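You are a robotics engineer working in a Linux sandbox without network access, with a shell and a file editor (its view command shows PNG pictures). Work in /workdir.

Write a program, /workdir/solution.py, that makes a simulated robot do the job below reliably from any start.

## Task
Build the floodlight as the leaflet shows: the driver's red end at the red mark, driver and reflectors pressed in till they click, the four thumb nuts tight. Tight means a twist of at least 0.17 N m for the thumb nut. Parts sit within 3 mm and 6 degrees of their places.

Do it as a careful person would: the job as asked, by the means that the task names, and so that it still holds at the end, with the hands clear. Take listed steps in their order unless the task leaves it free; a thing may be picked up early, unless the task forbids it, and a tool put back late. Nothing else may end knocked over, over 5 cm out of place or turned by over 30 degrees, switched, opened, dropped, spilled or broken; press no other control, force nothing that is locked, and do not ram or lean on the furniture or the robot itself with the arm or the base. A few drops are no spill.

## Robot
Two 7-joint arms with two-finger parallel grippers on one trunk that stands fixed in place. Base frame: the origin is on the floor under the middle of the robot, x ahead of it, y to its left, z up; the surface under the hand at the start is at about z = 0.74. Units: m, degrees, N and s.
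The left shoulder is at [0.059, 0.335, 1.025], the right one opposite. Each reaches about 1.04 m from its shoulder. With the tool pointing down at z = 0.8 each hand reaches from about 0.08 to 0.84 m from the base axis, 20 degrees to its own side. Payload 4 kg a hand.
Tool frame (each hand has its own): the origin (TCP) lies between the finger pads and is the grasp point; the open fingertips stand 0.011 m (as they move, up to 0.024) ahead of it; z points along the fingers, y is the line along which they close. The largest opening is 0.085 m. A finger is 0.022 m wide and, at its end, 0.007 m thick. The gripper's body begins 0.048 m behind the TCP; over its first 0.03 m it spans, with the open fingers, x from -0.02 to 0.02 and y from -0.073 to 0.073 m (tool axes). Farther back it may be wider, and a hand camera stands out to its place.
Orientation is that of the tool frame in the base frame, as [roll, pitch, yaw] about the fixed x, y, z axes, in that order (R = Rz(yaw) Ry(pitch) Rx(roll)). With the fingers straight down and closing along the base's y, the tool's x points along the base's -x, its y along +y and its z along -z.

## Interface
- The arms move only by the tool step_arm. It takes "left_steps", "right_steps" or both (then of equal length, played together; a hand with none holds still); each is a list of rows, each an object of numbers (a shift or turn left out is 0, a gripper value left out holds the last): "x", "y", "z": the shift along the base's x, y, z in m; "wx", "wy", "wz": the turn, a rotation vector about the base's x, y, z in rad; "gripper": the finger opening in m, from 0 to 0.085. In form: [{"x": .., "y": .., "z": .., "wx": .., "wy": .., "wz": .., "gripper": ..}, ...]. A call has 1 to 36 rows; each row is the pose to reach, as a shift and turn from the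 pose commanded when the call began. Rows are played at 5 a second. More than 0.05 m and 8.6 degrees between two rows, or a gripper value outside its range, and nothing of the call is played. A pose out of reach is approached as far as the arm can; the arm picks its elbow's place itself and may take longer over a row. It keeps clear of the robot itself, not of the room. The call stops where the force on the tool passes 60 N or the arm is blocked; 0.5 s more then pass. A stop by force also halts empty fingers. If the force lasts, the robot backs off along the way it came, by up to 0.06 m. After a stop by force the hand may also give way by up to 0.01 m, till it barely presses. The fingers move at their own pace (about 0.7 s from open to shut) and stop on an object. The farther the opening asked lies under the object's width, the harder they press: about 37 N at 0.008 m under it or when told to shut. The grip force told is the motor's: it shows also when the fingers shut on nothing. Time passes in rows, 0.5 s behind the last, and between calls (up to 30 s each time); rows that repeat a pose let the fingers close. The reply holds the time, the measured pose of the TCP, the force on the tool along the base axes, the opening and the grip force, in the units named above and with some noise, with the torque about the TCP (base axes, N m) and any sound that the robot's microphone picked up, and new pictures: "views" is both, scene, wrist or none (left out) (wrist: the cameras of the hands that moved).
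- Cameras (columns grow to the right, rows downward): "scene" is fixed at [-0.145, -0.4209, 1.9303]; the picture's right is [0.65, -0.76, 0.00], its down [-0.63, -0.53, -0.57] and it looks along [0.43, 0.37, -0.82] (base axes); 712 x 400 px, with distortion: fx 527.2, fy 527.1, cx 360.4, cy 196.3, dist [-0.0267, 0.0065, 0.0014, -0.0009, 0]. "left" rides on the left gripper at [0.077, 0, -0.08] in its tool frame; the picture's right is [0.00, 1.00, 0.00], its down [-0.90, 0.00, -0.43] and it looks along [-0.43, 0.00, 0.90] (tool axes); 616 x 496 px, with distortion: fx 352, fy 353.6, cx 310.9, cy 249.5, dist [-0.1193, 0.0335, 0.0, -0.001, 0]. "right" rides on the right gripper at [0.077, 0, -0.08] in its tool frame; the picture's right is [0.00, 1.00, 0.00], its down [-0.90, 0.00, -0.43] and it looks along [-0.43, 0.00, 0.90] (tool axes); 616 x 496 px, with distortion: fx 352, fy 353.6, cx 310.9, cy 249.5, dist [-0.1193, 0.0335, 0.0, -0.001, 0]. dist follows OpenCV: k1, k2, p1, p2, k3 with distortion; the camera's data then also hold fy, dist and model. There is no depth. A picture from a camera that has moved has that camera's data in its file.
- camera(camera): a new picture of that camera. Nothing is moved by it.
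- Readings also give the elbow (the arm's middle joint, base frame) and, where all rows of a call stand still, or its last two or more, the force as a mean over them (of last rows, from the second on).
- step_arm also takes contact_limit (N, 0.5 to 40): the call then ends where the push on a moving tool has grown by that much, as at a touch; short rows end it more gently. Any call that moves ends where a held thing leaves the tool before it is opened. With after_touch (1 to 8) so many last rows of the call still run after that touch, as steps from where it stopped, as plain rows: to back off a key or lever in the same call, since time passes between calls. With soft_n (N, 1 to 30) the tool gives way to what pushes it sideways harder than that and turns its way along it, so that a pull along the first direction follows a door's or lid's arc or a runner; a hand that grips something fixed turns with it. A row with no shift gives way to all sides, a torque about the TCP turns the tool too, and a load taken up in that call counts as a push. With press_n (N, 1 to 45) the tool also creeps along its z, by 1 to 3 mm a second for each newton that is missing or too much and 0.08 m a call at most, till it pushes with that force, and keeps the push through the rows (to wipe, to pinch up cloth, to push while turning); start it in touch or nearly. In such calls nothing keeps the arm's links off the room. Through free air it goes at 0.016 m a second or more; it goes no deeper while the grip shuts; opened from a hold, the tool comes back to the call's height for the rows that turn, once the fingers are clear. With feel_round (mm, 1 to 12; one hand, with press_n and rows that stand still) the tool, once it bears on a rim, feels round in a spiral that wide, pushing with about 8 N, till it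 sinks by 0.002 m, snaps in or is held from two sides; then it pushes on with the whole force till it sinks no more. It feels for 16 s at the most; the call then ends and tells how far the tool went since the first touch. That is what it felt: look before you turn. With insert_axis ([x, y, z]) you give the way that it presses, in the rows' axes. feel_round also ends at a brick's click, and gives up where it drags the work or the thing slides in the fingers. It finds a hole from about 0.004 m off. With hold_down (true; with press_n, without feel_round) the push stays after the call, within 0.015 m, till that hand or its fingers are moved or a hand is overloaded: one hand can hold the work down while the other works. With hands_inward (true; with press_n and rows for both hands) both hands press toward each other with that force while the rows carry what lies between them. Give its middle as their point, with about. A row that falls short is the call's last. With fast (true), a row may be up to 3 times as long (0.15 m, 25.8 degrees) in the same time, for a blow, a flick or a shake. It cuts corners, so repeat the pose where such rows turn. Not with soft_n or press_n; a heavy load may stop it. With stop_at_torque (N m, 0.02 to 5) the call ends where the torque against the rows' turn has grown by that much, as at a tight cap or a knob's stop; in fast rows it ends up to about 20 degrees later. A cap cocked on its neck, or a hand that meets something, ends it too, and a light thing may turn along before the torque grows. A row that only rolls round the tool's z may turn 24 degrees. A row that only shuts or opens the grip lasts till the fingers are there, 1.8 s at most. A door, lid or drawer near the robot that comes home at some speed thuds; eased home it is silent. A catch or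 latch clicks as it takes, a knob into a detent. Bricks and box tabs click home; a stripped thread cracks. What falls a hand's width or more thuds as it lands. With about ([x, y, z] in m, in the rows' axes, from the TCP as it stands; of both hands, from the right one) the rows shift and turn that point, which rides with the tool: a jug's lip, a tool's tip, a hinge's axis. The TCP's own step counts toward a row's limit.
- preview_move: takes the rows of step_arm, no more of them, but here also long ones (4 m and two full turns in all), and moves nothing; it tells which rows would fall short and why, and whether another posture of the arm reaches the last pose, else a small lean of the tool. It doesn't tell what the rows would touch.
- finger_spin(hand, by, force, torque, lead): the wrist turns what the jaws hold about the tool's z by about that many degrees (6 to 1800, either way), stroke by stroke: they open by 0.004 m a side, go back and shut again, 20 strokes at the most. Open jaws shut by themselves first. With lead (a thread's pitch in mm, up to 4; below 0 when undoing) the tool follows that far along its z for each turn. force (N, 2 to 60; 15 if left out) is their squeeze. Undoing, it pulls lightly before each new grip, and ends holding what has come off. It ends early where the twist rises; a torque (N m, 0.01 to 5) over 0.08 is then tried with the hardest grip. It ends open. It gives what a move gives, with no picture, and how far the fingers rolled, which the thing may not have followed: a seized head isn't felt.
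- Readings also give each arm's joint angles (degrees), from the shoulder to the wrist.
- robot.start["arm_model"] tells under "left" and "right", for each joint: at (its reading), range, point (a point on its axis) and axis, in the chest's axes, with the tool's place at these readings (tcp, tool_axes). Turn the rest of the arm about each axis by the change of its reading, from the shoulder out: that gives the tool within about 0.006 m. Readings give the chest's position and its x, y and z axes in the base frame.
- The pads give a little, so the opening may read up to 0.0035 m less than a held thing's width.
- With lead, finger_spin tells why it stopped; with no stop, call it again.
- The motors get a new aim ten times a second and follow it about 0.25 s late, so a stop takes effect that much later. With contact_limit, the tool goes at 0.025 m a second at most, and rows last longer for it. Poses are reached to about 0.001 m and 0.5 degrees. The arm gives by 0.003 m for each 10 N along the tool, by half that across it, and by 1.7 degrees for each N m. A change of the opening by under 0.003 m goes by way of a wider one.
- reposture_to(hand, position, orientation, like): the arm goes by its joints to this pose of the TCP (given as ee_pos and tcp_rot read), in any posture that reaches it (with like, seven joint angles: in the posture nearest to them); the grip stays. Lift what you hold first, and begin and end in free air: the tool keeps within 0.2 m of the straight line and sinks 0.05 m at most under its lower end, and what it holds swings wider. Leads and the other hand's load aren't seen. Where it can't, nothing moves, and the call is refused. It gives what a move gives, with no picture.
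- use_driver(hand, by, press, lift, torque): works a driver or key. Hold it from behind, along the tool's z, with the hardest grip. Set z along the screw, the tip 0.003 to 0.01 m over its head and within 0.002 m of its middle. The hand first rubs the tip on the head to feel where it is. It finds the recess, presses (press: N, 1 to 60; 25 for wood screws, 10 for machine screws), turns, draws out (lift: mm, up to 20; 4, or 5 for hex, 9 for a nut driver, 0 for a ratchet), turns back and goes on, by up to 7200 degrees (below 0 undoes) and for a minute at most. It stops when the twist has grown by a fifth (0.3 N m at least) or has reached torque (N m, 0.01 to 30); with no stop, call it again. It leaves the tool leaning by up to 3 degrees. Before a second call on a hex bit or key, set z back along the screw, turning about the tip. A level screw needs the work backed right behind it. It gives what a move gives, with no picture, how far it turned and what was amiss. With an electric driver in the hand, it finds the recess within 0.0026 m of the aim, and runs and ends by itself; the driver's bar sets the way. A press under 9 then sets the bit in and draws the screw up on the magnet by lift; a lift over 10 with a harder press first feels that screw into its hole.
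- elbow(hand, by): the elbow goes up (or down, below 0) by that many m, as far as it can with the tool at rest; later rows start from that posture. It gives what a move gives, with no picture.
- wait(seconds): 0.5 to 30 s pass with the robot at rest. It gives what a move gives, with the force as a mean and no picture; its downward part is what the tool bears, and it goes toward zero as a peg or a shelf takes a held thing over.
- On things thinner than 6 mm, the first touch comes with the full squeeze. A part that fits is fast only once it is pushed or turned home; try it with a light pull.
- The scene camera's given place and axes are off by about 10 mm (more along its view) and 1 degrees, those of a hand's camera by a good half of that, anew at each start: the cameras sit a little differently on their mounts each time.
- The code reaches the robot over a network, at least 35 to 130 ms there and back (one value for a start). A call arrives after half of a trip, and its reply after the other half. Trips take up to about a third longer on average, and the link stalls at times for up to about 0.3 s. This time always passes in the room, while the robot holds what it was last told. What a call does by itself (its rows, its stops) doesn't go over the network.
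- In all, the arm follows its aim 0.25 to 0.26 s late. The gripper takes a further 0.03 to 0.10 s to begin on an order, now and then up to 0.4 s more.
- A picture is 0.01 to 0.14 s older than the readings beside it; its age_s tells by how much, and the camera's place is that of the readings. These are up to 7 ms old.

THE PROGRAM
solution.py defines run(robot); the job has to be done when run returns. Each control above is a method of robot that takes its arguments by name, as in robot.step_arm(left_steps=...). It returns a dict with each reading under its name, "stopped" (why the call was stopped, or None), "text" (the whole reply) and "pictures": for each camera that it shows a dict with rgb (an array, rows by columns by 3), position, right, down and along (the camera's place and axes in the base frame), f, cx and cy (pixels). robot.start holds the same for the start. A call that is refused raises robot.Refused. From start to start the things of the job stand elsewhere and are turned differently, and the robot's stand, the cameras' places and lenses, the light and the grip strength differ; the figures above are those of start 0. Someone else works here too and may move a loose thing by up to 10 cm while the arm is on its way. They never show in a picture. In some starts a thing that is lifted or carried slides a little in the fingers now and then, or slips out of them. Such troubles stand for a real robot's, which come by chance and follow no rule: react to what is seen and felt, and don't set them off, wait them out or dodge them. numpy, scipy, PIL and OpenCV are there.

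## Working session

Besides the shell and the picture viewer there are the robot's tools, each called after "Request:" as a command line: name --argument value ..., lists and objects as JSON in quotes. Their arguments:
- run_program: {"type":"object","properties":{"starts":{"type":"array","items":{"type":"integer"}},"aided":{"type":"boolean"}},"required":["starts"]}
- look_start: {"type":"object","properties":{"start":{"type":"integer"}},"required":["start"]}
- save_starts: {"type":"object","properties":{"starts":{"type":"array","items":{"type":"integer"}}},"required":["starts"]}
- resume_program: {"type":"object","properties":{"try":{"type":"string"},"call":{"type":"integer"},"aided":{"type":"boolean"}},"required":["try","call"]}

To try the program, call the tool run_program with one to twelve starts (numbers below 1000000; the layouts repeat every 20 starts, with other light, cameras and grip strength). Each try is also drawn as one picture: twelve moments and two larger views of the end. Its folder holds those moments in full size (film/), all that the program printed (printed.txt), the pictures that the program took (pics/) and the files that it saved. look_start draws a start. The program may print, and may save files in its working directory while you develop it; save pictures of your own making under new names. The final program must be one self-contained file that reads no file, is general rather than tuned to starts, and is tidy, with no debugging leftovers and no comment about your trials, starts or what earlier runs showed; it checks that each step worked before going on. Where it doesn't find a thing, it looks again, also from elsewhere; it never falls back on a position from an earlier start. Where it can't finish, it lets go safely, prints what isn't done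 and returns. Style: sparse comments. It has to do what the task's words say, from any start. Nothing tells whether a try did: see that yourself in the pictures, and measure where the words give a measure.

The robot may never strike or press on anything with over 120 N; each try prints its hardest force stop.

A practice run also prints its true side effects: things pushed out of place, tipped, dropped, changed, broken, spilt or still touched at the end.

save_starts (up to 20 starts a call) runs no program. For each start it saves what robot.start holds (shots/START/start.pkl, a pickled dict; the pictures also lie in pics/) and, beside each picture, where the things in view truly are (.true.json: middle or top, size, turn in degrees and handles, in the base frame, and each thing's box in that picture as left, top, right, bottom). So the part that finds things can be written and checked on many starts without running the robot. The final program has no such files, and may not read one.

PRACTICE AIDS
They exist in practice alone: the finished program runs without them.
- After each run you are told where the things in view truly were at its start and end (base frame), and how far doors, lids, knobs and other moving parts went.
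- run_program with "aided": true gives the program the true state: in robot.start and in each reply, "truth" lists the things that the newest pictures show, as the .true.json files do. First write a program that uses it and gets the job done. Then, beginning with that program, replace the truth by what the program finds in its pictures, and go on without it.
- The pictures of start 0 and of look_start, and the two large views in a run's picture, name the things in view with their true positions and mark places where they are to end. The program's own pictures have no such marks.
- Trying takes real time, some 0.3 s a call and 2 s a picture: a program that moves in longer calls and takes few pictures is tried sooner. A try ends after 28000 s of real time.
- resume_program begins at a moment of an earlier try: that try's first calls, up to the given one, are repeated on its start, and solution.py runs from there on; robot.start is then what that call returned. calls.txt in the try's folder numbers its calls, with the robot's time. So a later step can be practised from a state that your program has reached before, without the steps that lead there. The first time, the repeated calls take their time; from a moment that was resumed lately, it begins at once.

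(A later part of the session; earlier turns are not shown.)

```bash
cd /workdir; mkdir -p tmp; cat > tmp/mont.py <<'E'
import pickle, cv2, numpy as np, json
for g in range(0,20,6):
    ims=[]
    for i in range(g,min(20,g+6)):
        s=pickle.load(open(f'shots/{i}/start.pkl','rb'))
        im=s['pictures']['scene']['rgb'][:,:,::-1].copy()
        print(i,im.shape,s['pictures']['left']['rgb'].shape,s['pictures']['scene']['position'],s['pictures']['left']['f'],s['pictures']['left']['dist'],s['pictures']['left']['model'],s['chest position'],s['left_ee_pos'],s['right_ee_pos'],s['left_tcp_rot'],s['right_tcp_rot'])
        im=cv2.resize(im,(712,400))
        cv2.putText(im,str(i),(10,30),0,1,(0,0,255),2)
        ims.append(im)
    while len(ims)<6: ims.append(ims[0]*0)
    cv2.imwrite(f'tmp/m{g}.png',np.vstack([np.hstack(ims[k:k+2]) for k in (0,2,4)]))
for i in range(20):
    T={}
    for c in ('scene','left','right'):
        for t in json.load(open(f'shots/{i}/pics/000_{c}.true.json'))['things']:
            T[(t['name'],tuple(t['centre']))]=t
    print('---',i)
    for k in sorted(T):
        t=T[k]; print('  ',t['name'],t['centre'],t['size'],t['yaw'],t['tilt'],t['foot_top_z'],{a:b for a,b in t.items() if a not in ('name','centre','size','yaw','tilt','foot_top_z','box')} or '')
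E
python3 tmp/mont.py
```

```text
0 (400, 712, 3) (496, 616, 3) [-0.145  -0.4209  1.9303] 352.0 [-0.1193  0.0335  0.     -0.001   0.    ] radial [0.0001, 0.0001, 1.0248] [0.4314, 0.1589, 1.0774] [0.4694, -0.274, 1.0721] [-180.0, 0.0, 180.0] [-180.0, 0.1, 180.0]
1 (400, 712, 3) (496, 616, 3) [-0.0872 -0.4938  1.9408] 352.0 [-0.1193  0.0335  0.     -0.001   0.    ] radial [-0.0, -0.0, 1.025] [0.5059, 0.1985, 1.0163] [0.4837, -0.2476, 1.0287] [-180.0, 0.0, -179.9] [-180.0, 0.0, 180.0]
2 (400, 712, 3) (496, 616, 3) [ 0.3551 -0.653   1.3837] 352.0 [-0.1193  0.0335  0.     -0.001   0.    ] radial [-0.0002, -0.0002, 1.0247] [0.4406, 0.1323, 1.072] [0.4341, -0.1518, 1.0765] [180.0, 0.0, -179.9] [180.0, 0.0, 180.0]
3 (400, 712, 3) (496, 616, 3) [ 0.0093 -0.2825  1.6408] 352.0 [-0.1193  0.0335  0.     -0.001   0.    ] radial [-0.0001, 0.0001, 1.0248] [0.4838, 0.2476, 1.0528] [0.4294, -0.1642, 1.0944] [180.0, 0.0, 180.0] [180.0, 0.0, -180.0]
4 (400, 712, 3) (496, 616, 3) [ 0.1779 -0.0421  2.1514] 352.0 [-0.1193  0.0335  0.     -0.001   0.    ] radial [0.0001, -0.0001, 1.0248] [0.406, 0.2161, 1.0926] [0.5066, -0.197, 1.0126] [-180.0, 0.0, -180.0] [-180.0, 0.0, -180.0]
5 (400, 712, 3) (496, 616, 3) [-0.0486 -0.3019  1.6547] 352.0 [-0.1193  0.0335  0.     -0.001   0.    ] radial [0.0, -0.0001, 1.0249] [0.4261, 0.1728, 1.0725] [0.424, -0.1782, 1.0907] [180.0, 0.0, 180.0] [179.9, 0.1, 180.0]
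6 (400, 712, 3) (496, 616, 3) [-0.0719 -0.3212  1.412 ] 352.0 [-0.1193  0.0335  0.     -0.001   0.    ] radial [-0.0001, 0.0002, 1.0246] [0.5, 0.2128, 1.0027] [0.4257, -0.1736, 1.0974] [-180.0, 0.0, -179.9] [179.9, 0.1, 180.0]
7 (400, 712, 3) (496, 616, 3) [0.3453 0.5377 1.6812] 352.0 [-0.1193  0.0335  0.     -0.001   0.    ] radial [0.0001, -0.0002, 1.0249] [0.5429, 0.021, 1.0819] [0.4462, -0.3107, 1.0585] [180.0, 0.0, 180.0] [-180.0, 0.0, -180.0]
8 (400, 712, 3) (496, 616, 3) [0.2821 0.7448 1.4765] 352.0 [-0.1193  0.0335  0.     -0.001   0.    ] radial [-0.0001, 0.0001, 1.0249] [0.3762, -0.0069, 0.9955] [0.4716, -0.6019, 1.0142] [180.0, 0.0, -180.0] [180.0, 0.0, 180.0]
9 (400, 712, 3) (496, 616, 3) [0.0774 1.0897 1.5828] 352.0 [-0.1193  0.0335  0.     -0.001   0.    ] radial [-0.0002, 0.0, 1.0247] [0.4409, 0.1305, 1.0987] [0.5318, -0.3071, 0.9991] [-179.9, 0.0, 180.0] [180.0, 0.0, -180.0]
10 (400, 712, 3) (496, 616, 3) [0.1782 0.8622 1.4383] 352.0 [-0.1193  0.0335  0.     -0.001   0.    ] radial [-0.0002, 0.0, 1.0248] [0.4766, 0.2611, 1.067] [0.5064, -0.1976, 1.054] [180.0, 0.0, 180.0] [179.9, 0.1, -179.9]
11 (400, 712, 3) (496, 616, 3) [0.1063 0.8249 1.4077] 352.0 [-0.1193  0.0335  0.     -0.001   0.    ] radial [-0.0001, 0.0001, 1.0247] [0.5308, 0.1158, 1.0065] [0.4433, -0.3143, 1.0685] [-180.0, 0.0, -179.9] [180.0, 0.0, -180.0]
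12 (400, 712, 3) (496, 616, 3) [0.4425 0.9057 1.3954] 352.0 [-0.1193  0.0335  0.     -0.001   0.    ] radial [-0.0001, 0.0, 1.0247] [0.415, 0.1986, 1.096] [0.4234, -0.1792, 1.0653] [180.0, 0.0, 180.0] [179.9, 0.1, 180.0]
13 (400, 712, 3) (496, 616, 3) [0.2797 0.9499 1.3738] 352.0 [-0.1193  0.0335  0.     -0.001   0.    ] radial [-0.0, -0.0001, 1.025] [0.5115, 0.183, 1.014] [0.4328, -0.1555, 1.0766] [180.0, 0.0, 180.0] [-180.0, 0.0, 180.0]
14 (400, 712, 3) (496, 616, 3) [0.1377 0.745  1.5764] 352.0 [-0.1193  0.0335  0.     -0.001   0.    ] radial [0.0001, -0.0, 1.0246] [0.4937, 0.2268, 1.0685] [0.5077, -0.1935, 1.0272] [180.0, 0.0, 180.0] [180.0, 0.0, -180.0]
15 (400, 712, 3) (496, 616, 3) [0.1136 0.8232 1.1334] 352.0 [-0.1193  0.0335  0.     -0.001   0.    ] radial [-0.0002, 0.0002, 1.0249] [0.5371, 0.0823, 1.0191] [0.5208, -0.428, 0.9989] [-180.0, 0.0, 180.0] [-180.0, 0.0, -179.9]
16 (400, 712, 3) (496, 616, 3) [-0.5705  1.0145  1.9489] 352.0 [-0.1193  0.0335  0.     -0.001   0.    ] radial [-0.0, -0.0, 1.0248] [0.5332, 0.1048, 1.0085] [0.4904, -0.2344, 1.035] [180.0, 0.0, -179.9] [180.0, 0.1, 180.0]
17 (400, 712, 3) (496, 616, 3) [ 0.3681 -0.5159  1.5036] 352.0 [-0.1193  0.0335  0.     -0.001   0.    ] radial [0.0, -0.0001, 1.0247] [0.4678, 0.2768, 1.0543] [0.4309, -0.1604, 1.0787] [-180.0, 0.1, -180.0] [-180.0, 0.0, 180.0]
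18 (400, 712, 3) (496, 616, 3) [-0.0747 -0.3168  1.5139] 352.0 [-0.1193  0.0335  0.     -0.001   0.    ] radial [-0.0, 0.0, 1.0249] [0.4285, 0.167, 1.0948] [0.4708, -0.2715, 1.0872] [-180.0, 0.0, -179.9] [-180.0, 0.1, -180.0]
19 (400, 712, 3) (496, 616, 3) [-0.13   -0.3067  1.5732] 352.0 [-0.1193  0.0335  0.     -0.001   0.    ] radial [0.0001, -0.0001, 1.025] [0.4949, 0.2244, 1.0421] [0.4341, -0.1511, 1.0511] [-180.0, 0.0, -179.9] [-180.0, 0.0, -180.0]
--- 0
   address label [0.545, -0.395, 0.815] [0.076, 0.114, 0.0] -90.0 0 [0.814, 0.816] 
   floodlight housing [0.363, 0.185, 0.772] [0.206, 0.168, 0.064] 4.0 0 [0.74, 0.803] 
   glazed cover [0.501, 0.471, 0.778] [0.19, 0.14, 0.041] -75.0 0 [0.758, 0.799] 
   label feeder [0.571, -0.395, 0.777] [0.12, 0.118, 0.075] -90.0 0 [0.74, 0.815] 
   led driver [0.373, -0.113, 0.758] [0.096, 0.026, 0.024] -99.0 0 [0.746, 0.77] 
   led module [0.444, -0.165, 0.759] [0.04, 0.04, 0.011] -90.0 0 [0.754, 0.765] 
   led module [0.444, -0.093, 0.759] [0.04, 0.04, 0.011] -90.0 0 [0.754, 0.765] 
   led module [0.445, -0.021, 0.759] [0.04, 0.04, 0.011] -90.0 0 [0.754, 0.765] 
   reflector cup [0.366, -0.286, 0.749] [0.042, 0.042, 0.019] 167.0 0 [0.74, 0.759] 
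   reflector cup [0.369, -0.021, 0.755] [0.042, 0.042, 0.019] 90.0 0 [0.746, 0.765] 
   reflector cup [0.621, -0.139, 0.749] [0.042, 0.042, 0.019] 123.0 0 [0.74, 0.759] 
   seal frame [0.342, 0.429, 0.76] [0.19, 0.14, 0.005] -75.0 0 [0.758, 0.763] 
   thumb nut [0.253, -0.171, 0.754] [0.025, 0.025, 0.016] 68.0 0 [0.746, 0.762] 
   thumb nut [0.259, -0.061, 0.754] [0.025, 0.025, 0.016] 18.0 0 [0.746, 0.762] 
   thumb nut [0.32, -0.018, 0.754] [0.025, 0.025, 0.016] -164.0 0 [0.746, 0.762] 
   thumb nut [0.333, 0.057, 0.748] [0.025, 0.025, 0.016] -43.0 0 [0.74, 0.756] 
--- 1
   address label [0.545, -0.395, 0.815] [0.076, 0.114, 0.0] -90.0 0 [0.814, 0.816] 
   floodlight housing [0.462, 0.156, 0.772] [0.206, 0.168, 0.064] -146.0 0 [0.74, 0.803] 
   floodlight leaflet [0.729, 0.248, 0.873] [0.42, 0.193, 0.265] -86.0 0 [0.74, 1.005] 
   glazed cover [0.496, 0.476, 0.778] [0.19, 0.14, 0.041] -90.0 0 [0.758, 0.799] 
   led driver [0.529, -0.08, 0.758] [0.096, 0.026, 0.024] 68.0 0 [0.746, 0.77] 
   led module [0.445, -0.187, 0.759] [0.04, 0.04, 0.011] -90.0 0 [0.754, 0.765] 
   led module [0.445, -0.115, 0.759] [0.04, 0.04, 0.011] -90.0 0 [0.754, 0.765] 
   led module [0.445, -0.043, 0.759] [0.04, 0.04, 0.011] -90.0 0 [0.754, 0.765] 
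   reflector cup [0.256, 0.128, 0.749] [0.042, 0.042, 0.019] -18.0 0 [0.74, 0.759] 
   reflector cup [0.265, 0.275, 0.749] [0.042, 0.042, 0.019] 44.0 0 [0.74, 0.759] 
   reflector cup [0.462, -0.284, 0.749] [0.042, 0.042, 0.019] 151.0 0 [0.74, 0.759] 
   seal frame [0.322, 0.472, 0.76] [0.19, 0.14, 0.005] -96.0 0 [0.758, 0.763] 
   thumb nut [0.243, 0.021, 0.748] [0.025, 0.025, 0.016] 142.0 0 [0.74, 0.756] 
   thumb nut [0.314, -0.104, 0.754] [0.025, 0.025, 0.016] 85.0 0 [0.746, 0.762] 
   thumb nut [0.379, -0.119, 0.754] [0.025, 0.025, 0.016] 63.0 0 [0.746, 0.762] 
   thumb nut [0.383, -0.21, 0.754] [0.025, 0.025, 0.016] -140.0 0 [0.746, 0.762] 
--- 2
   address label [0.595, -0.345, 0.815] [0.076, 0.114, 0.0] -90.0 0 [0.814, 0.816] 
   floodlight housing [0.408, 0.238, 0.772] [0.206, 0.168, 0.064] 10.0 0 [0.74, 0.803] 
   floodlight parts board [0.442, -0.081, 0.747] [0.22, 0.33, 0.014] -94.0 0 [0.74, 0.754] 
   glazed cover [0.564, 0.51, 0.778] [0.19, 0.14, 0.041] -91.0 0 [0.758, 0.799] 
   led driver [0.553, -0.089, 0.758] [0.096, 0.026, 0.024] -94.0 0 [0.746, 0.77] 
   led module [0.476, -0.155, 0.759] [0.04, 0.04, 0.011] -94.0 0 [0.754, 0.765] 
   led module [0.482, -0.084, 0.759] [0.04, 0.04, 0.011] -94.0 0 [0.754, 0.765] 
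   led module [0.487, -0.012, 0.759] [0.04, 0.04, 0.011] -94.0 0 [0.754, 0.765] 
   reflector cup [0.393, -0.206, 0.749] [0.042, 0.042, 0.019] 47.0 0 [0.74, 0.759] 
   reflector cup [0.469, 0.083, 0.749] [0.042, 0.042, 0.019] 32.0 0 [0.74, 0.759] 
   reflector cup [0.582, 0.093, 0.749] [0.042, 0.042, 0.019] -88.0 0 [0.74, 0.759] 
   seal frame [0.4, 0.512, 0.76] [0.19, 0.14, 0.005] -91.0 0 [0.758, 0.763] 
   thumb nut [0.318, -0.04, 0.754] [0.025, 0.025, 0.016] 140.0 0 [0.746, 0.762] 
   thumb nut [0.332, -0.1, 0.754] [0.025, 0.025, 0.016] 86.0 0 [0.746, 0.762] 
   thumb nut [0.385, 0.085, 0.748] [0.025, 0.025, 0.016] -131.0 0 [0.74, 0.756] 
   thumb nut [0.399, -0.127, 0.754] [0.025, 0.025, 0.016] -88.0 0 [0.746, 0.762] 
--- 3
   address label [0.545, -0.345, 0.815] [0.076, 0.114, 0.0] -90.0 0 [0.814, 0.816] 
   floodlight housing [0.466, 0.202, 0.772] [0.206, 0.168, 0.064] -110.0 0 [0.74, 0.803] 
   floodlight leaflet [0.761, 0.201, 0.873] [0.42, 0.193, 0.265] -87.0 0 [0.74, 1.005] 
   glazed cover [0.487, 0.509, 0.778] [0.19, 0.14, 0.041] -79.0 0 [0.758, 0.799] 
   led driver [0.602, -0.055, 0.752] [0.096, 0.026, 0.024] 107.0 0 [0.74, 0.764] 
   led module [0.429, -0.137, 0.759] [0.04, 0.04, 0.011] -92.0 0 [0.754, 0.765] 
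   led module [0.431, -0.065, 0.759] [0.04, 0.04, 0.011] -92.0 0 [0.754, 0.765] 
   led module [0.434, 0.007, 0.759] [0.04, 0.04, 0.011] -92.0 0 [0.754, 0.765] 
   reflector cup [0.359, -0.282, 0.749] [0.042, 0.042, 0.019] -84.0 0 [0.74, 0.759] 
   reflector cup [0.362, 0.008, 0.755] [0.042, 0.042, 0.019] -69.0 0 [0.746, 0.765] 
   reflector cup [0.498, -0.051, 0.755] [0.042, 0.042, 0.019] -34.0 0 [0.746, 0.765] 
   seal frame [0.326, 0.478, 0.76] [0.19, 0.14, 0.005] -79.0 0 [0.758, 0.763] 
   thumb nut [0.249, 0.235, 0.748] [0.025, 0.025, 0.016] -61.0 0 [0.74, 0.756] 
   thumb nut [0.251, -0.025, 0.754] [0.025, 0.025, 0.016] -56.0 0 [0.746, 0.762] 
   thumb nut [0.296, 0.015, 0.754] [0.025, 0.025, 0.016] -178.0 0 [0.746, 0.762] 
   thumb nut [0.349, -0.122, 0.754] [0.025, 0.025, 0.016] -158.0 0 [0.746, 0.762] 
--- 4
   address label [0.645, -0.345, 0.815] [0.076, 0.114, 0.0] -90.0 0 [0.814, 0.816] 
   floodlight housing [0.441, 0.235, 0.772] [0.206, 0.168, 0.064] -169.0 0 [0.74, 0.803] 
   floodlight parts board [0.488, -0.082, 0.747] [0.22, 0.33, 0.014] -90.0 0 [0.74, 0.754] 
   glazed cover [0.591, 0.524, 0.778] [0.19, 0.14, 0.041] 90.0 1 [0.755, 0.801] 
   led driver [0.6, -0.082, 0.758] [0.096, 0.026, 0.024] -90.0 0 [0.746, 0.77] 
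   led module [0.528, -0.154, 0.759] [0.04, 0.04, 0.011] -90.0 0 [0.754, 0.765] 
   led module [0.528, -0.082, 0.759] [0.04, 0.04, 0.011] -90.0 0 [0.754, 0.765] 
   led module [0.528, -0.01, 0.759] [0.04, 0.04, 0.011] -90.0 0 [0.754, 0.765] 
   reflector cup [0.407, 0.088, 0.749] [0.042, 0.042, 0.019] -127.0 0 [0.74, 0.759] 
   reflector cup [0.437, -0.125, 0.755] [0.042, 0.042, 0.019] 165.0 0 [0.746, 0.765] 
   reflector cup [0.636, 0.234, 0.749] [0.042, 0.042, 0.019] 147.0 0 [0.74, 0.759] 
   seal frame [0.406, 0.494, 0.76] [0.19, 0.14, 0.005] -89.0 0 [0.758, 0.763] 
   thumb nut [0.38, -0.109, 0.754] [0.025, 0.025, 0.016] 90.0 0 [0.746, 0.762] 
   thumb nut [0.38, -0.055, 0.754] [0.025, 0.025, 0.016] 90.0 0 [0.746, 0.762] 
   thumb nut [0.414, 0.009, 0.754] [0.025, 0.025, 0.016] 44.0 0 [0.746, 0.762] 
   thumb nut [0.56, -0.263, 0.748] [0.025, 0.025, 0.016] 121.0 0 [0.74, 0.756] 
--- 5
   address label [0.595, -0.345, 0.815] [0.076, 0.114, 0.0] -90.0 0 [0.814, 0.816] 
   floodlight housing [0.505, 0.195, 0.772] [0.206, 0.168, 0.064] -111.0 0 [0.74, 0.803] 
   floodlight parts board [0.455, -0.065, 0.747] [0.22, 0.33, 0.014] -90.0 0 [0.74, 0.754] 
   glazed cover [0.599, 0.572, 0.774] [0.19, 0.14, 0.041] 60.0 7 [0.74, 0.809] 
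   led driver [0.598, -0.117, 0.758] [0.096, 0.026, 0.024] 95.0 0 [0.746, 0.77] 
   led module [0.495, -0.137, 0.759] [0.04, 0.04, 0.011] -90.0 0 [0.754, 0.765] 
   led module [0.495, -0.065, 0.759] [0.04, 0.04, 0.011] -90.0 0 [0.754, 0.765] 
   led module [0.495, 0.007, 0.759] [0.04, 0.04, 0.011] -90.0 0 [0.754, 0.765] 
   reflector cup [0.331, -0.233, 0.749] [0.042, 0.042, 0.019] -144.0 0 [0.74, 0.759] 
   reflector cup [0.331, 0.196, 0.749] [0.042, 0.042, 0.019] -155.0 0 [0.74, 0.759] 
   reflector cup [0.572, 0.025, 0.755] [0.042, 0.042, 0.019] 111.0 0 [0.746, 0.765] 
   seal frame [0.381, 0.505, 0.76] [0.19, 0.14, 0.005] -95.0 0 [0.758, 0.763] 
   thumb nut [0.304, 0.025, 0.754] [0.025, 0.025, 0.016] 50.0 0 [0.746, 0.762] 
   thumb nut [0.305, -0.077, 0.754] [0.025, 0.025, 0.016] 41.0 0 [0.746, 0.762] 
   thumb nut [0.347, -0.092, 0.754] [0.025, 0.025, 0.016] 90.0 0 [0.746, 0.762] 
   thumb nut [0.41, -0.24, 0.748] [0.025, 0.025, 0.016] 140.0 0 [0.74, 0.756] 
--- 6
   floodlight cover board [0.505, 0.415, 0.749] [0.22, 0.33, 0.018] -90.0 0 [0.74, 0.758] 
   floodlight housing [0.437, 0.195, 0.772] [0.206, 0.168, 0.064] 178.0 0 [0.74, 0.803] 
   floodlight parts board [0.505, -0.115, 0.747] [0.22, 0.33, 0.014] -90.0 0 [0.74, 0.754] 
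   glazed cover [0.634, 0.367, 0.777] [0.19, 0.14, 0.041] -90.0 5 [0.748, 0.807] 
   led driver [0.617, -0.115, 0.758] [0.096, 0.026, 0.024] -90.0 0 [0.746, 0.77] 
   led module [0.545, -0.187, 0.759] [0.04, 0.04, 0.011] -90.0 0 [0.754, 0.765] 
   led module [0.545, -0.115, 0.759] [0.04, 0.04, 0.011] -90.0 0 [0.754, 0.765] 
   led module [0.545, -0.043, 0.759] [0.04, 0.04, 0.011] -90.0 0 [0.754, 0.765] 
   reflector cup [0.433, 0.066, 0.749] [0.042, 0.042, 0.019] -11.0 0 [0.74, 0.759] 
   reflector cup [0.488, -0.203, 0.755] [0.042, 0.042, 0.019] -171.0 0 [0.746, 0.765] 
   reflector cup [0.717, -0.138, 0.749] [0.042, 0.042, 0.019] -92.0 0 [0.74, 0.759] 
   seal frame [0.429, 0.415, 0.76] [0.19, 0.14, 0.005] -90.0 0 [0.758, 0.763] 
   thumb nut [0.327, -0.142, 0.748] [0.025, 0.025, 0.016] 58.0 0 [0.74, 0.756] 
   thumb nut [0.354, 0.031, 0.748] [0.025, 0.025, 0.016] 9.0 0 [0.74, 0.756] 
   thumb nut [0.404, -0.169, 0.754] [0.025, 0.025, 0.016] -45.0 0 [0.746, 0.762] 
   thumb nut [0.461, -0.042, 0.754] [0.025, 0.025, 0.016] -140.0 0 [0.746, 0.762] 
--- 7
   address label [0.645, -0.495, 0.815] [0.076, 0.114, 0.0] -90.0 0 [0.814, 0.816] 
   floodlight housing [0.542, 0.06, 0.772] [0.206, 0.168, 0.064] -19.0 0 [0.74, 0.803] 
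   floodlight parts board [0.505, -0.215, 0.747] [0.22, 0.33, 0.014] -90.0 0 [0.74, 0.754] 
   glazed cover [0.653, 0.394, 0.777] [0.19, 0.14, 0.041] 177.0 10 [0.743, 0.81] 
   led driver [0.631, -0.254, 0.758] [0.096, 0.026, 0.024] 115.0 0 [0.746, 0.77] 
   led module [0.545, -0.287, 0.759] [0.04, 0.04, 0.011] -90.0 0 [0.754, 0.765] 
   led module [0.545, -0.215, 0.759] [0.04, 0.04, 0.011] -90.0 0 [0.754, 0.765] 
   led module [0.545, -0.143, 0.759] [0.04, 0.04, 0.011] -90.0 0 [0.754, 0.765] 
   reflector cup [0.425, -0.428, 0.749] [0.042, 0.042, 0.019] -62.0 0 [0.74, 0.759] 
   reflector cup [0.469, -0.287, 0.755] [0.042, 0.042, 0.019] 90.0 0 [0.746, 0.765] 
   reflector cup [0.511, -0.4, 0.749] [0.042, 0.042, 0.019] -53.0 0 [0.74, 0.759] 
   seal frame [0.433, 0.338, 0.76] [0.19, 0.14, 0.005] -92.0 0 [0.758, 0.763] 
   thumb nut [0.327, -0.022, 0.748] [0.025, 0.025, 0.016] -124.0 0 [0.74, 0.756] 
   thumb nut [0.397, -0.296, 0.754] [0.025, 0.025, 0.016] 90.0 0 [0.746, 0.762] 
< truncated lines 155-169 >
...3] 
   thumb nut [0.23, -0.152, 0.75] [0.025, 0.025, 0.016] 165.0 20 [0.737, 0.763] 
   thumb nut [0.252, -0.218, 0.754] [0.025, 0.025, 0.016] -33.0 0 [0.746, 0.762] 
   thumb nut [0.29, -0.268, 0.754] [0.025, 0.025, 0.016] -95.0 0 [0.746, 0.762] 
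   thumb nut [0.315, -0.427, 0.748] [0.025, 0.025, 0.016] 170.0 0 [0.74, 0.756] 
--- 9
   address label [0.645, -0.495, 0.815] [0.076, 0.114, 0.0] -90.0 0 [0.814, 0.816] 
   floodlight housing [0.566, 0.025, 0.772] [0.206, 0.168, 0.064] 176.0 0 [0.74, 0.803] 
   floodlight parts board [0.511, -0.22, 0.747] [0.22, 0.33, 0.014] -87.0 0 [0.74, 0.754] 
   glazed cover [0.687, 0.402, 0.776] [0.19, 0.14, 0.041] -108.0 11 [0.74, 0.812] 
   led driver [0.608, -0.185, 0.758] [0.096, 0.026, 0.024] 78.0 0 [0.746, 0.77] 
   led module [0.548, -0.146, 0.759] [0.04, 0.04, 0.011] -87.0 0 [0.754, 0.765] 
   led module [0.551, -0.218, 0.759] [0.04, 0.04, 0.011] -87.0 0 [0.754, 0.765] 
   led module [0.554, -0.29, 0.759] [0.04, 0.04, 0.011] -87.0 0 [0.754, 0.765] 
   reflector cup [0.369, -0.396, 0.749] [0.042, 0.042, 0.019] 118.0 0 [0.74, 0.759] 
   reflector cup [0.386, 0.072, 0.749] [0.042, 0.042, 0.019] -72.0 0 [0.74, 0.759] 
   reflector cup [0.648, -0.29, 0.755] [0.042, 0.042, 0.019] -77.0 0 [0.746, 0.765] 
   seal frame [0.439, 0.386, 0.76] [0.19, 0.14, 0.005] -101.0 0 [0.758, 0.763] 
   thumb nut [0.336, -0.237, 0.75] [0.025, 0.025, 0.016] -14.0 18 [0.737, 0.762] 
   thumb nut [0.388, -0.263, 0.754] [0.025, 0.025, 0.016] -136.0 0 [0.746, 0.762] 
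   thumb nut [0.431, -0.308, 0.754] [0.025, 0.025, 0.016] 93.0 0 [0.746, 0.762] 
   thumb nut [0.468, -0.144, 0.754] [0.025, 0.025, 0.016] 163.0 0 [0.746, 0.762] 
--- 10
   address label [0.545, -0.395, 0.815] [0.076, 0.114, 0.0] -90.0 0 [0.814, 0.816] 
   floodlight housing [0.428, 0.166, 0.772] [0.206, 0.168, 0.064] -93.0 0 [0.74, 0.803] 
   floodlight parts board [0.399, -0.119, 0.747] [0.22, 0.33, 0.014] -89.0 0 [0.74, 0.754] 
   glazed cover [0.5, 0.485, 0.777] [0.19, 0.14, 0.041] 94.0 8 [0.741, 0.814] 
   led driver [0.605, -0.042, 0.752] [0.096, 0.026, 0.024] -68.0 0 [0.74, 0.764] 
   led module [0.437, -0.046, 0.759] [0.04, 0.04, 0.011] -89.0 0 [0.754, 0.765] 
   led module [0.439, -0.118, 0.759] [0.04, 0.04, 0.011] -89.0 0 [0.754, 0.765] 
   led module [0.441, -0.19, 0.759] [0.04, 0.04, 0.011] -89.0 0 [0.754, 0.765] 
   reflector cup [0.257, -0.052, 0.755] [0.042, 0.042, 0.019] 122.0 0 [0.746, 0.765] 
   reflector cup [0.285, 0.22, 0.749] [0.042, 0.042, 0.019] -36.0 0 [0.74, 0.759] 
   reflector cup [0.586, 0.076, 0.749] [0.042, 0.042, 0.019] 134.0 0 [0.74, 0.759] 
   seal frame [0.306, 0.431, 0.76] [0.19, 0.14, 0.005] -93.0 0 [0.758, 0.763] 
   thumb nut [0.255, -0.134, 0.754] [0.025, 0.025, 0.016] 11.0 0 [0.746, 0.762] 
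   thumb nut [0.34, -0.117, 0.754] [0.025, 0.025, 0.016] -161.0 0 [0.746, 0.762] 
   thumb nut [0.378, -0.187, 0.754] [0.025, 0.025, 0.016] -86.0 0 [0.746, 0.762] 
   thumb nut [0.394, 0.023, 0.748] [0.025, 0.025, 0.016] 71.0 0 [0.74, 0.756] 
--- 11
   address label [0.545, -0.395, 0.815] [0.076, 0.114, 0.0] -90.0 0 [0.814, 0.816] 
   floodlight housing [0.404, 0.124, 0.772] [0.206, 0.168, 0.064] -88.0 0 [0.74, 0.803] 
   floodlight leaflet [0.705, 0.211, 0.873] [0.42, 0.193, 0.265] -84.0 0 [0.74, 1.005] 
   glazed cover [0.479, 0.41, 0.778] [0.19, 0.14, 0.041] -94.0 0 [0.758, 0.799] 
   led driver [0.504, -0.066, 0.758] [0.096, 0.026, 0.024] -85.0 0 [0.746, 0.77] 
   led module [0.445, -0.187, 0.759] [0.04, 0.04, 0.011] -90.0 0 [0.754, 0.765] 
   led module [0.445, -0.115, 0.759] [0.04, 0.04, 0.011] -90.0 0 [0.754, 0.765] 
   led module [0.445, -0.043, 0.759] [0.04, 0.04, 0.011] -90.0 0 [0.754, 0.765] 
   reflector cup [0.266, -0.29, 0.749] [0.042, 0.042, 0.019] -2.0 0 [0.74, 0.759] 
   reflector cup [0.27, 0.051, 0.749] [0.042, 0.042, 0.019] 5.0 0 [0.74, 0.759] 
   reflector cup [0.381, -0.266, 0.749] [0.042, 0.042, 0.019] -9.0 0 [0.74, 0.759] 
   seal frame [0.316, 0.421, 0.76] [0.19, 0.14, 0.005] -94.0 0 [0.758, 0.763] 
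   thumb nut [0.342, -0.092, 0.754] [0.025, 0.025, 0.016] -53.0 0 [0.746, 0.762] 
   thumb nut [0.392, -0.047, 0.754] [0.025, 0.025, 0.016] -27.0 0 [0.746, 0.762] 
   thumb nut [0.4, -0.165, 0.754] [0.025, 0.025, 0.016] 89.0 0 [0.746, 0.762] 
   thumb nut [0.462, -0.324, 0.748] [0.025, 0.025, 0.016] 12.0 0 [0.74, 0.756] 
--- 12
   address label [0.645, -0.345, 0.815] [0.076, 0.114, 0.0] -90.0 0 [0.814, 0.816] 
   floodlight housing [0.546, 0.185, 0.772] [0.206, 0.168, 0.064] -89.0 0 [0.74, 0.803] 
   floodlight parts board [0.505, -0.065, 0.747] [0.22, 0.33, 0.014] -90.0 0 [0.74, 0.754] 
   glazed cover [0.601, 0.413, 0.778] [0.19, 0.14, 0.041] 86.0 1 [0.755, 0.801] 
   led driver [0.61, -0.026, 0.758] [0.096, 0.026, 0.024] 84.0 0 [0.746, 0.77] 
   led module [0.545, -0.137, 0.759] [0.04, 0.04, 0.011] -90.0 0 [0.754, 0.765] 
   led module [0.545, -0.065, 0.759] [0.04, 0.04, 0.011] -90.0 0 [0.754, 0.765] 
   led module [0.545, 0.007, 0.759] [0.04, 0.04, 0.011] -90.0 0 [0.754, 0.765] 
   reflector cup [0.363, -0.022, 0.755] [0.042, 0.042, 0.019] -65.0 0 [0.746, 0.765] 
   reflector cup [0.402, -0.251, 0.749] [0.042, 0.042, 0.019] -16.0 0 [0.74, 0.759] 
   reflector cup [0.609, -0.22, 0.749] [0.042, 0.042, 0.019] 38.0 0 [0.74, 0.759] 
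   seal frame [0.409, 0.451, 0.76] [0.19, 0.14, 0.005] -90.0 0 [0.758, 0.763] 
   thumb nut [0.426, -0.089, 0.754] [0.025, 0.025, 0.016] 4.0 0 [0.746, 0.762] 
   thumb nut [0.465, 0.032, 0.754] [0.025, 0.025, 0.016] 145.0 0 [0.746, 0.762] 
   thumb nut [0.468, -0.065, 0.754] [0.025, 0.025, 0.016] -23.0 0 [0.746, 0.762] 
   thumb nut [0.484, -0.22, 0.748] [0.025, 0.025, 0.016] -112.0 0 [0.74, 0.756] 
--- 13
   floodlight housing [0.495, 0.176, 0.772] [0.206, 0.168, 0.064] -85.0 0 [0.74, 0.803] 
   floodlight leaflet [0.787, 0.229, 0.873] [0.42, 0.193, 0.265] -89.0 0 [0.74, 1.005] 
   floodlight parts board [0.455, -0.065, 0.747] [0.22, 0.33, 0.014] -90.0 0 [0.74, 0.754] 
   glazed cover [0.561, 0.468, 0.778] [0.19, 0.14, 0.041] -78.0 1 [0.755, 0.801] 
   led driver [0.567, -0.065, 0.758] [0.096, 0.026, 0.024] -90.0 0 [0.746, 0.77] 
   led module [0.495, -0.137, 0.759] [0.04, 0.04, 0.011] -90.0 0 [0.754, 0.765] 
   led module [0.495, -0.065, 0.759] [0.04, 0.04, 0.011] -90.0 0 [0.754, 0.765] 
   led module [0.495, 0.007, 0.759] [0.04, 0.04, 0.011] -90.0 0 [0.754, 0.765] 
   reflector cup [0.285, -0.204, 0.749] [0.042, 0.042, 0.019] -96.0 0 [0.74, 0.759] 
   reflector cup [0.316, 0.106, 0.749] [0.042, 0.042, 0.019] 33.0 0 [0.74, 0.759] 
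   reflector cup [0.356, 0.021, 0.755] [0.042, 0.042, 0.019] -129.0 0 [0.746, 0.765] 
   seal frame [0.369, 0.502, 0.76] [0.19, 0.14, 0.005] -89.0 0 [0.758, 0.763] 
   thumb nut [0.277, -0.138, 0.748] [0.025, 0.025, 0.016] 178.0 0 [0.74, 0.756] 
   thumb nut [0.289, 0.168, 0.748] [0.025, 0.025, 0.016] -90.0 0 [0.74, 0.756] 
   thumb nut [0.347, -0.038, 0.754] [0.025, 0.025, 0.016] 90.0 0 [0.746, 0.762] 
   thumb nut [0.389, -0.078, 0.754] [0.025, 0.025, 0.016] 72.0 0 [0.746, 0.762] 
--- 14
   address label [0.645, -0.345, 0.815] [0.076, 0.114, 0.0] -90.0 0 [0.814, 0.816] 
   floodlight housing [0.467, 0.196, 0.772] [0.206, 0.168, 0.064] 155.0 0 [0.74, 0.803] 
   floodlight parts board [0.505, -0.065, 0.747] [0.22, 0.33, 0.014] -90.0 0 [0.74, 0.754] 
   glazed cover [0.607, 0.533, 0.778] [0.19, 0.14, 0.041] 88.0 1 [0.755, 0.801] 
   led driver [0.617, -0.065, 0.758] [0.096, 0.026, 0.024] -90.0 0 [0.746, 0.77] 
   led module [0.545, -0.137, 0.759] [0.04, 0.04, 0.011] -90.0 0 [0.754, 0.765] 
   led module [0.545, -0.065, 0.759] [0.04, 0.04, 0.011] -90.0 0 [0.754, 0.765] 
   led module [0.545, 0.007, 0.759] [0.04, 0.04, 0.011] -90.0 0 [0.754, 0.765] 
   reflector cup [0.424, -0.155, 0.755] [0.042, 0.042, 0.019] -89.0 0 [0.746, 0.765] 
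   reflector cup [0.431, -0.058, 0.755] [0.042, 0.042, 0.019] 0.0 0 [0.746, 0.765] 
   reflector cup [0.514, -0.239, 0.749] [0.042, 0.042, 0.019] 172.0 0 [0.74, 0.759] 
   seal frame [0.405, 0.483, 0.76] [0.19, 0.14, 0.005] -89.0 0 [0.758, 0.763] 
   thumb nut [0.328, -0.104, 0.748] [0.025, 0.025, 0.016] -105.0 0 [0.74, 0.756] 
   thumb nut [0.355, -0.031, 0.754] [0.025, 0.025, 0.016] -15.0 0 [0.746, 0.762] 
   thumb nut [0.433, -0.225, 0.748] [0.025, 0.025, 0.016] -133.0 0 [0.74, 0.756] 
   thumb nut [0.435, 0.004, 0.754] [0.025, 0.025, 0.016] 122.0 0 [0.746, 0.762] 
--- 15
   address label [0.595, -0.495, 0.815] [0.076, 0.114, 0.0] -90.0 0 [0.814, 0.816] 
   floodlight housing [0.507, 0.035, 0.772] [0.206, 0.168, 0.064] -175.0 0 [0.74, 0.803] 
   glazed cover [0.547, 0.337, 0.778] [0.19, 0.14, 0.041] -85.0 0 [0.758, 0.799] 
   label feeder [0.621, -0.495, 0.777] [0.12, 0.118, 0.075] -90.0 0 [0.74, 0.815] 
   led driver [0.587, -0.178, 0.758] [0.096, 0.026, 0.024] -74.0 0 [0.746, 0.77] 
   led module [0.493, -0.28, 0.759] [0.04, 0.04, 0.011] -91.0 0 [0.754, 0.765] 
   led module [0.495, -0.208, 0.759] [0.04, 0.04, 0.011] -91.0 0 [0.754, 0.765] 
   led module [0.496, -0.136, 0.759] [0.04, 0.04, 0.011] -91.0 0 [0.754, 0.765] 
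   reflector cup [0.423, -0.362, 0.749] [0.042, 0.042, 0.019] 11.0 0 [0.74, 0.759] 
   reflector cup [0.453, -0.431, 0.749] [0.042, 0.042, 0.019] -25.0 0 [0.74, 0.759] 
   reflector cup [0.71, -0.214, 0.749] [0.042, 0.042, 0.019] -11.0 0 [0.74, 0.759] 
   seal frame [0.384, 0.323, 0.76] [0.19, 0.14, 0.005] -85.0 0 [0.758, 0.763] 
   thumb nut [0.347, -0.178, 0.754] [0.025, 0.025, 0.016] 89.0 0 [0.746, 0.762] 
   thumb nut [0.356, -0.414, 0.748] [0.025, 0.025, 0.016] -125.0 0 [0.74, 0.756] 
   thumb nut [0.386, -0.238, 0.754] [0.025, 0.025, 0.016] -75.0 0 [0.746, 0.762] 
   thumb nut [0.398, -0.136, 0.754] [0.025, 0.025, 0.016] -144.0 0 [0.746, 0.762] 
--- 16
   address label [0.545, -0.395, 0.815] [0.076, 0.114, 0.0] -90.0 0 [0.814, 0.816] 
   floodlight housing [0.369, 0.154, 0.772] [0.206, 0.168, 0.064] -109.0 0 [0.74, 0.803] 
   floodlight leaflet [0.742, 0.173, 0.873] [0.42, 0.193, 0.265] -83.0 0 [0.74, 1.005] 
   glazed cover [0.481, 0.437, 0.778] [0.19, 0.14, 0.041] -88.0 0 [0.758, 0.799] 
   led driver [0.589, -0.152, 0.752] [0.096, 0.026, 0.024] 75.0 0 [0.74, 0.764] 
   led module [0.434, -0.2, 0.759] [0.04, 0.04, 0.011] -91.0 0 [0.754, 0.765] 
   led module [0.435, -0.128, 0.759] [0.04, 0.04, 0.011] -91.0 0 [0.754, 0.765] 
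   led module [0.435, -0.056, 0.759] [0.04, 0.04, 0.011] -91.0 0 [0.754, 0.765] 
   reflector cup [0.308, -0.307, 0.749] [0.042, 0.042, 0.019] -127.0 0 [0.74, 0.759] 
   reflector cup [0.35, -0.136, 0.755] [0.042, 0.042, 0.019] 59.0 0 [0.746, 0.765] 
   reflector cup [0.541, 0.193, 0.749] [0.042, 0.042, 0.019] -20.0 0 [0.74, 0.759] 
   seal frame [0.317, 0.433, 0.76] [0.19, 0.14, 0.005] -88.0 0 [0.758, 0.763] 
   thumb nut [0.253, -0.095, 0.754] [0.025, 0.025, 0.016] -40.0 0 [0.746, 0.762] 
   thumb nut [0.286, -0.153, 0.754] [0.025, 0.025, 0.016] 89.0 0 [0.746, 0.762] 
   thumb nut [0.361, -0.221, 0.754] [0.025, 0.025, 0.016] 33.0 0 [0.746, 0.762] 
   thumb nut [0.388, -0.068, 0.754] [0.025, 0.025, 0.016] -82.0 0 [0.746, 0.762] 
--- 17
   address label [0.595, -0.295, 0.815] [0.076, 0.114, 0.0] -90.0 0 [0.814, 0.816] 
   floodlight housing [0.481, 0.262, 0.772] [0.206, 0.168, 0.064] 2.0 0 [0.74, 0.803] 
   floodlight parts board [0.455, -0.015, 0.747] [0.22, 0.33, 0.014] -90.0 0 [0.74, 0.754] 
   glazed cover [0.568, 0.498, 0.778] [0.19, 0.14, 0.041] -85.0 1 [0.755, 0.801] 
   led driver [0.572, 0.019, 0.758] [0.096, 0.026, 0.024] -48.0 0 [0.746, 0.77] 
   led module [0.495, -0.087, 0.759] [0.04, 0.04, 0.011] -90.0 0 [0.754, 0.765] 
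   led module [0.495, -0.015, 0.759] [0.04, 0.04, 0.011] -90.0 0 [0.754, 0.765] 
   led module [0.495, 0.057, 0.759] [0.04, 0.04, 0.011] -90.0 0 [0.754, 0.765] 
   reflector cup [0.341, -0.188, 0.749] [0.042, 0.042, 0.019] 39.0 0 [0.74, 0.759] 
   reflector cup [0.429, 0.058, 0.755] [0.042, 0.042, 0.019] 164.0 0 [0.746, 0.765] 
   reflector cup [0.561, -0.099, 0.755] [0.042, 0.042, 0.019] -177.0 0 [0.746, 0.765] 
   seal frame [0.364, 0.518, 0.76] [0.19, 0.14, 0.005] -84.0 0 [0.758, 0.763] 
   thumb nut [0.336, 0.135, 0.748] [0.025, 0.025, 0.016] 56.0 0 [0.74, 0.756] 
   thumb nut [0.338, 0.048, 0.754] [0.025, 0.025, 0.016] -65.0 0 [0.746, 0.762] 
   thumb nut [0.347, -0.042, 0.754] [0.025, 0.025, 0.016] 90.0 0 [0.746, 0.762] 
   thumb nut [0.474, -0.166, 0.748] [0.025, 0.025, 0.016] 53.0 0 [0.74, 0.756] 
--- 18
   address label [0.595, -0.345, 0.815] [0.076, 0.114, 0.0] -90.0 0 [0.814, 0.816] 
   floodlight housing [0.521, 0.176, 0.772] [0.206, 0.168, 0.064] -96.0 0 [0.74, 0.803] 
   glazed cover [0.593, 0.573, 0.777] [0.19, 0.14, 0.041] -6.0 10 [0.744, 0.81] 
   label feeder [0.621, -0.345, 0.777] [0.12, 0.118, 0.075] -90.0 0 [0.74, 0.815] 
   led driver [0.575, -0.084, 0.758] [0.096, 0.026, 0.024] 52.0 0 [0.746, 0.77] 
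   led module [0.495, -0.137, 0.759] [0.04, 0.04, 0.011] -90.0 0 [0.754, 0.765] 
   led module [0.495, -0.065, 0.759] [0.04, 0.04, 0.011] -90.0 0 [0.754, 0.765] 
   led module [0.495, 0.007, 0.759] [0.04, 0.04, 0.011] -90.0 0 [0.754, 0.765] 
   reflector cup [0.315, 0.188, 0.749] [0.042, 0.042, 0.019] 20.0 0 [0.74, 0.759] 
   reflector cup [0.373, -0.253, 0.749] [0.042, 0.042, 0.019] -103.0 0 [0.74, 0.759] 
   reflector cup [0.443, -0.209, 0.749] [0.042, 0.042, 0.019] 39.0 0 [0.74, 0.759] 
   seal frame [0.397, 0.519, 0.76] [0.19, 0.14, 0.005] -93.0 0 [0.758, 0.763] 
   thumb nut [0.278, -0.181, 0.748] [0.025, 0.025, 0.016] 31.0 0 [0.74, 0.756] 
   thumb nut [0.293, 0.106, 0.748] [0.025, 0.025, 0.016] 81.0 0 [0.74, 0.756] 
   thumb nut [0.306, -0.13, 0.754] [0.025, 0.025, 0.016] -177.0 0 [0.746, 0.762] 
   thumb nut [0.313, -0.061, 0.754] [0.025, 0.025, 0.016] -166.0 0 [0.746, 0.762] 
--- 19
   address label [0.545, -0.345, 0.815] [0.076, 0.114, 0.0] -90.0 0 [0.814, 0.816] 
   floodlight housing [0.387, 0.201, 0.772] [0.206, 0.168, 0.064] 19.0 0 [0.74, 0.803] 
   floodlight parts board [0.411, -0.049, 0.747] [0.22, 0.33, 0.014] -93.0 0 [0.74, 0.754] 
   glazed cover [0.54, 0.589, 0.775] [0.19, 0.14, 0.041] -18.0 9 [0.74, 0.81] 
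   led driver [0.526, -0.076, 0.758] [0.096, 0.026, 0.024] -104.0 0 [0.746, 0.77] 
   led module [0.448, -0.123, 0.759] [0.04, 0.04, 0.011] -93.0 0 [0.754, 0.765] 
   led module [0.451, -0.051, 0.759] [0.04, 0.04, 0.011] -93.0 0 [0.754, 0.765] 
   led module [0.455, 0.021, 0.759] [0.04, 0.04, 0.011] -93.0 0 [0.754, 0.765] 
   reflector cup [0.277, -0.017, 0.755] [0.042, 0.042, 0.019] -89.0 0 [0.746, 0.765] 
   reflector cup [0.294, -0.248, 0.749] [0.042, 0.042, 0.019] -41.0 0 [0.74, 0.759] 
   reflector cup [0.388, -0.117, 0.755] [0.042, 0.042, 0.019] -176.0 0 [0.746, 0.765] 
   seal frame [0.325, 0.508, 0.76] [0.19, 0.14, 0.005] -89.0 0 [0.758, 0.763] 
   thumb nut [0.271, -0.119, 0.754] [0.025, 0.025, 0.016] -72.0 0 [0.746, 0.762] 
   thumb nut [0.302, -0.071, 0.754] [0.025, 0.025, 0.016] 87.0 0 [0.746, 0.762] 
   thumb nut [0.354, 0.016, 0.754] [0.025, 0.025, 0.016] 58.0 0 [0.746, 0.762] 
   thumb nut [0.388, -0.055, 0.754] [0.025, 0.025, 0.016] -42.0 0 [0.746, 0.762] 
```

View /workdir/tmp/m0.png

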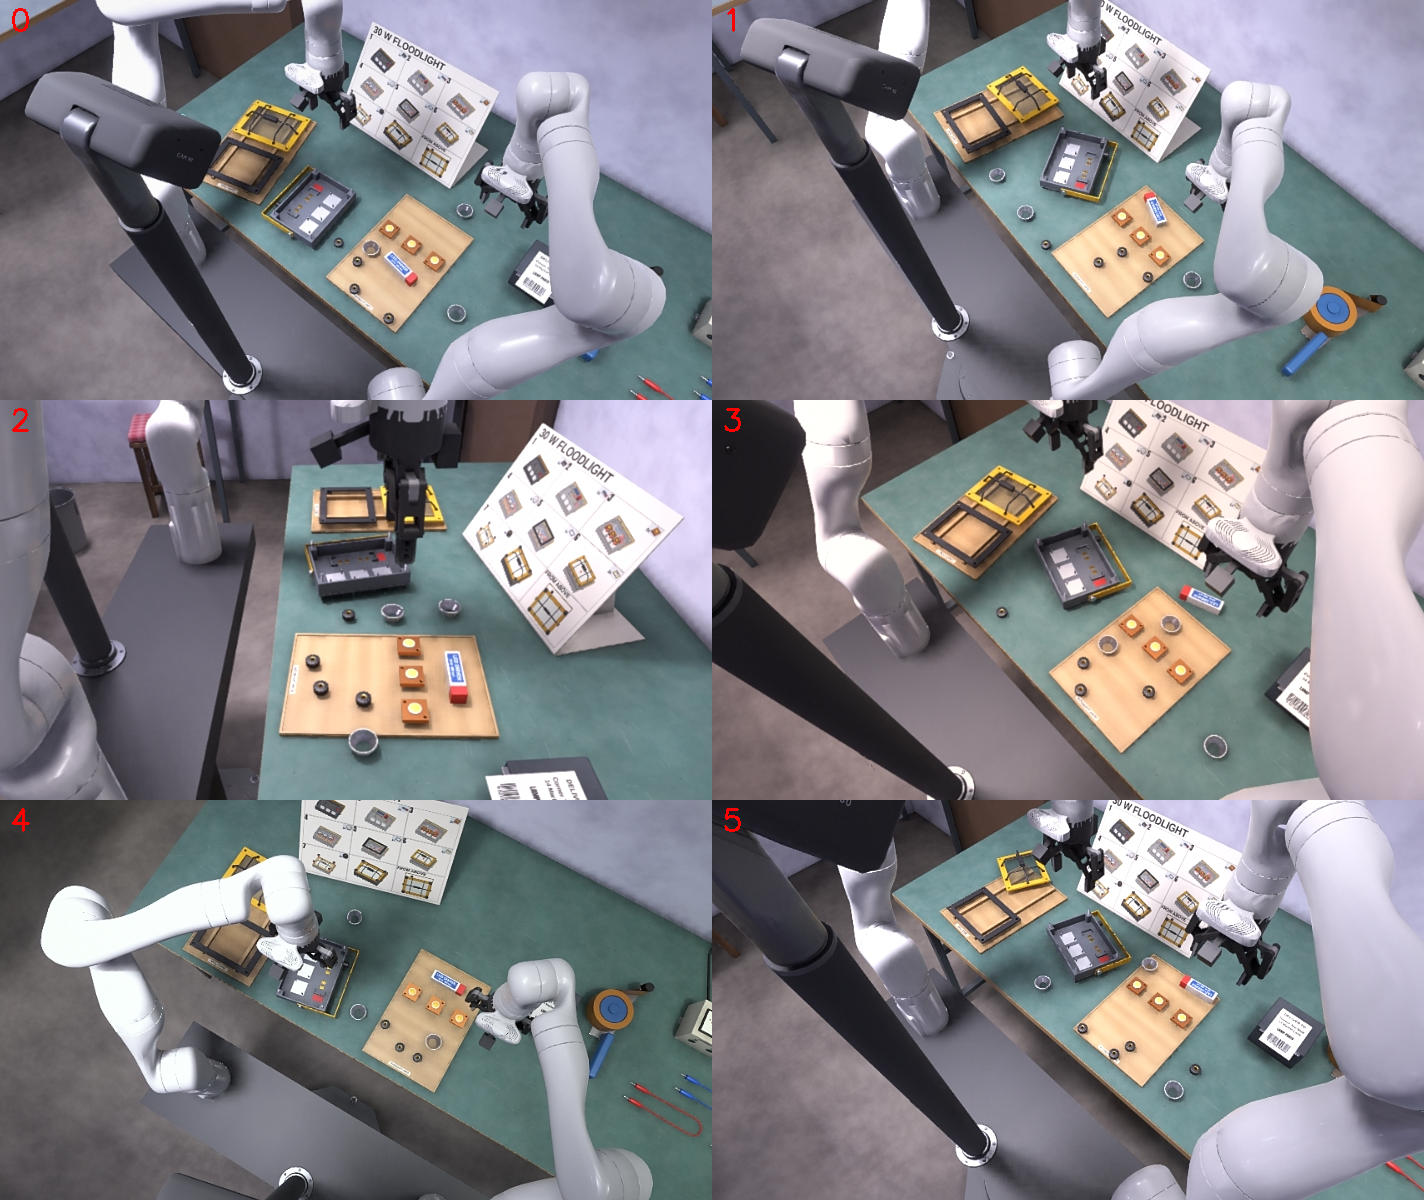

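```bash
cd /workdir; cat > tmp/base.py <<'E'
import numpy as np, pickle
from scipy.spatial.transform import Rotation as Rot
def rpy(a): return Rot.from_euler('xyz',a,degrees=True).as_matrix()
def Rz(a): return Rot.from_euler('z',a,degrees=True).as_matrix()
def Ry(a): return Rot.from_euler('y',a,degrees=True).as_matrix()
def Rx(a): return Rot.from_euler('x',a,degrees=True).as_matrix()
DOWN=np.diag([-1.,1,-1])
CAM=np.array([0.077,0,-0.08]); ALONG=np.array([-0.43,0,0.90]); ALONG/=np.linalg.norm(ALONG)
class B:
    def __init__(s,robot):
        s.r=robot; s.last=robot.start; s.n=0
        s.p={h:np.array(robot.start[h+'_ee_pos']) for h in ('left','right')}
        s.R={h:rpy(robot.start[h+'_tcp_rot']) for h in ('left','right')}
    def go(s,h,p,R=None,g=None,step=0.04,hold=0,**kw):
        R=s.R[h] if R is None else R
        d=np.array(p)-s.p[h]; w=Rot.from_matrix(R@s.R[h].T).as_rotvec()
        n=int(max(1,np.ceil(np.linalg.norm(d)/step),np.ceil(np.degrees(np.linalg.norm(w))/8)))
        rows=[]
        for i in list(range(1,n+1))+[n]*hold:
            r=dict(zip(('x','y','z','wx','wy','wz'),map(float,np.r_[d,w]*i/n)))
            if g is not None: r['gripper']=g
            rows.append(r)
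        o=s.r.step_arm(**{h+'_steps':rows},**kw); s.last=o
        if o['stopped']:
            print('stopped',o['stopped']); s.p[h]=np.array(o[h+'_ee_pos']); s.R[h]=rpy(o[h+'_tcp_rot'])
        else:
            s.p[h]=np.array(p,float); s.R[h]=R
        e=np.array(o[h+'_ee_pos'])-p
        if np.linalg.norm(e)>0.002 and not o['stopped']: print('err',e,o['text'])
        return o
    def look(s,h,target,dist,yaw=0,pitch=0,name=None):
        R=Rz(yaw)@Ry(-pitch)@DOWN
        p=np.array(target)-R@ALONG*dist-R@CAM
        s.go(h,p,R,hold=1)
        return s.snap(h,name)
    def snap(s,h,name=None):
        o=s.r.camera(camera=h)
        s.n+=1
        d=dict(o['pictures'][h]); d['truth']=o.get('truth'); d['read']={k:v for k,v in s.last.items() if k not in('pictures','truth')}
        pickle.dump(d,open(f'v{s.n:02d}_{name}.pkl','wb'))
        return o
def find(T,name): return [t for t in T if t['name']==name]
E
cat tmp/base.py > solution.py; cat >> solution.py <<'E'
def run(robot):
    b=B(robot); T=robot.start['truth']
    print(type(T), len(T), T[:2] if isinstance(T,list) else T)
    o=b.look('left',[0.70,0.16,0.87],0.36,0,25,'leaf')
    print(o.keys()); print(o['text']); print(b.last['text'])
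    L=find(o['truth'],'floodlight leaflet'); print(L)
    c=np.array(L[0]['centre']) if L else np.array([0.70,0.16,0.87])
    for dz,dx in ((0.06,0.03),(-0.01,-0.01),(-0.08,-0.05)):
        for dy in (0.13,0,-0.13):
            b.look('left',c+[dx,dy,dz],0.22,0,15,'leaf')
    H=find(T,'floodlight housing')[0]['centre']
    b.go('left',[0.42,0.18,1.0],DOWN)
    b.look('left',H,0.25,0,-25,'hous')
    b.look('left',H,0.2,0,0,'hous')
    b.look('left',H,0.2,-90,0,'hous')
    b.look('left',H,0.2,0,0,'hous')
    b.look('left',H,0.2,80,0,'hous')
    b.look('left',find(T,'seal frame')[0]['centre'],0.22,0,0,'seal')
    b.look('left',find(T,'glazed cover')[0]['centre'],0.22,0,0,'cover')
    b.look('left',find(T,'glazed cover')[0]['centre'],0.22,0,25,'cover')
    for n in ('led driver','led module','reflector cup','thumb nut'):
        b.look('right',find(T,n)[0]['centre'],0.17,0,0,n.replace(' ',''))
        b.look('right',find(T,n)[0]['centre'],0.17,0,25,n.replace(' ',''))
E
```

```text
(no output)
```

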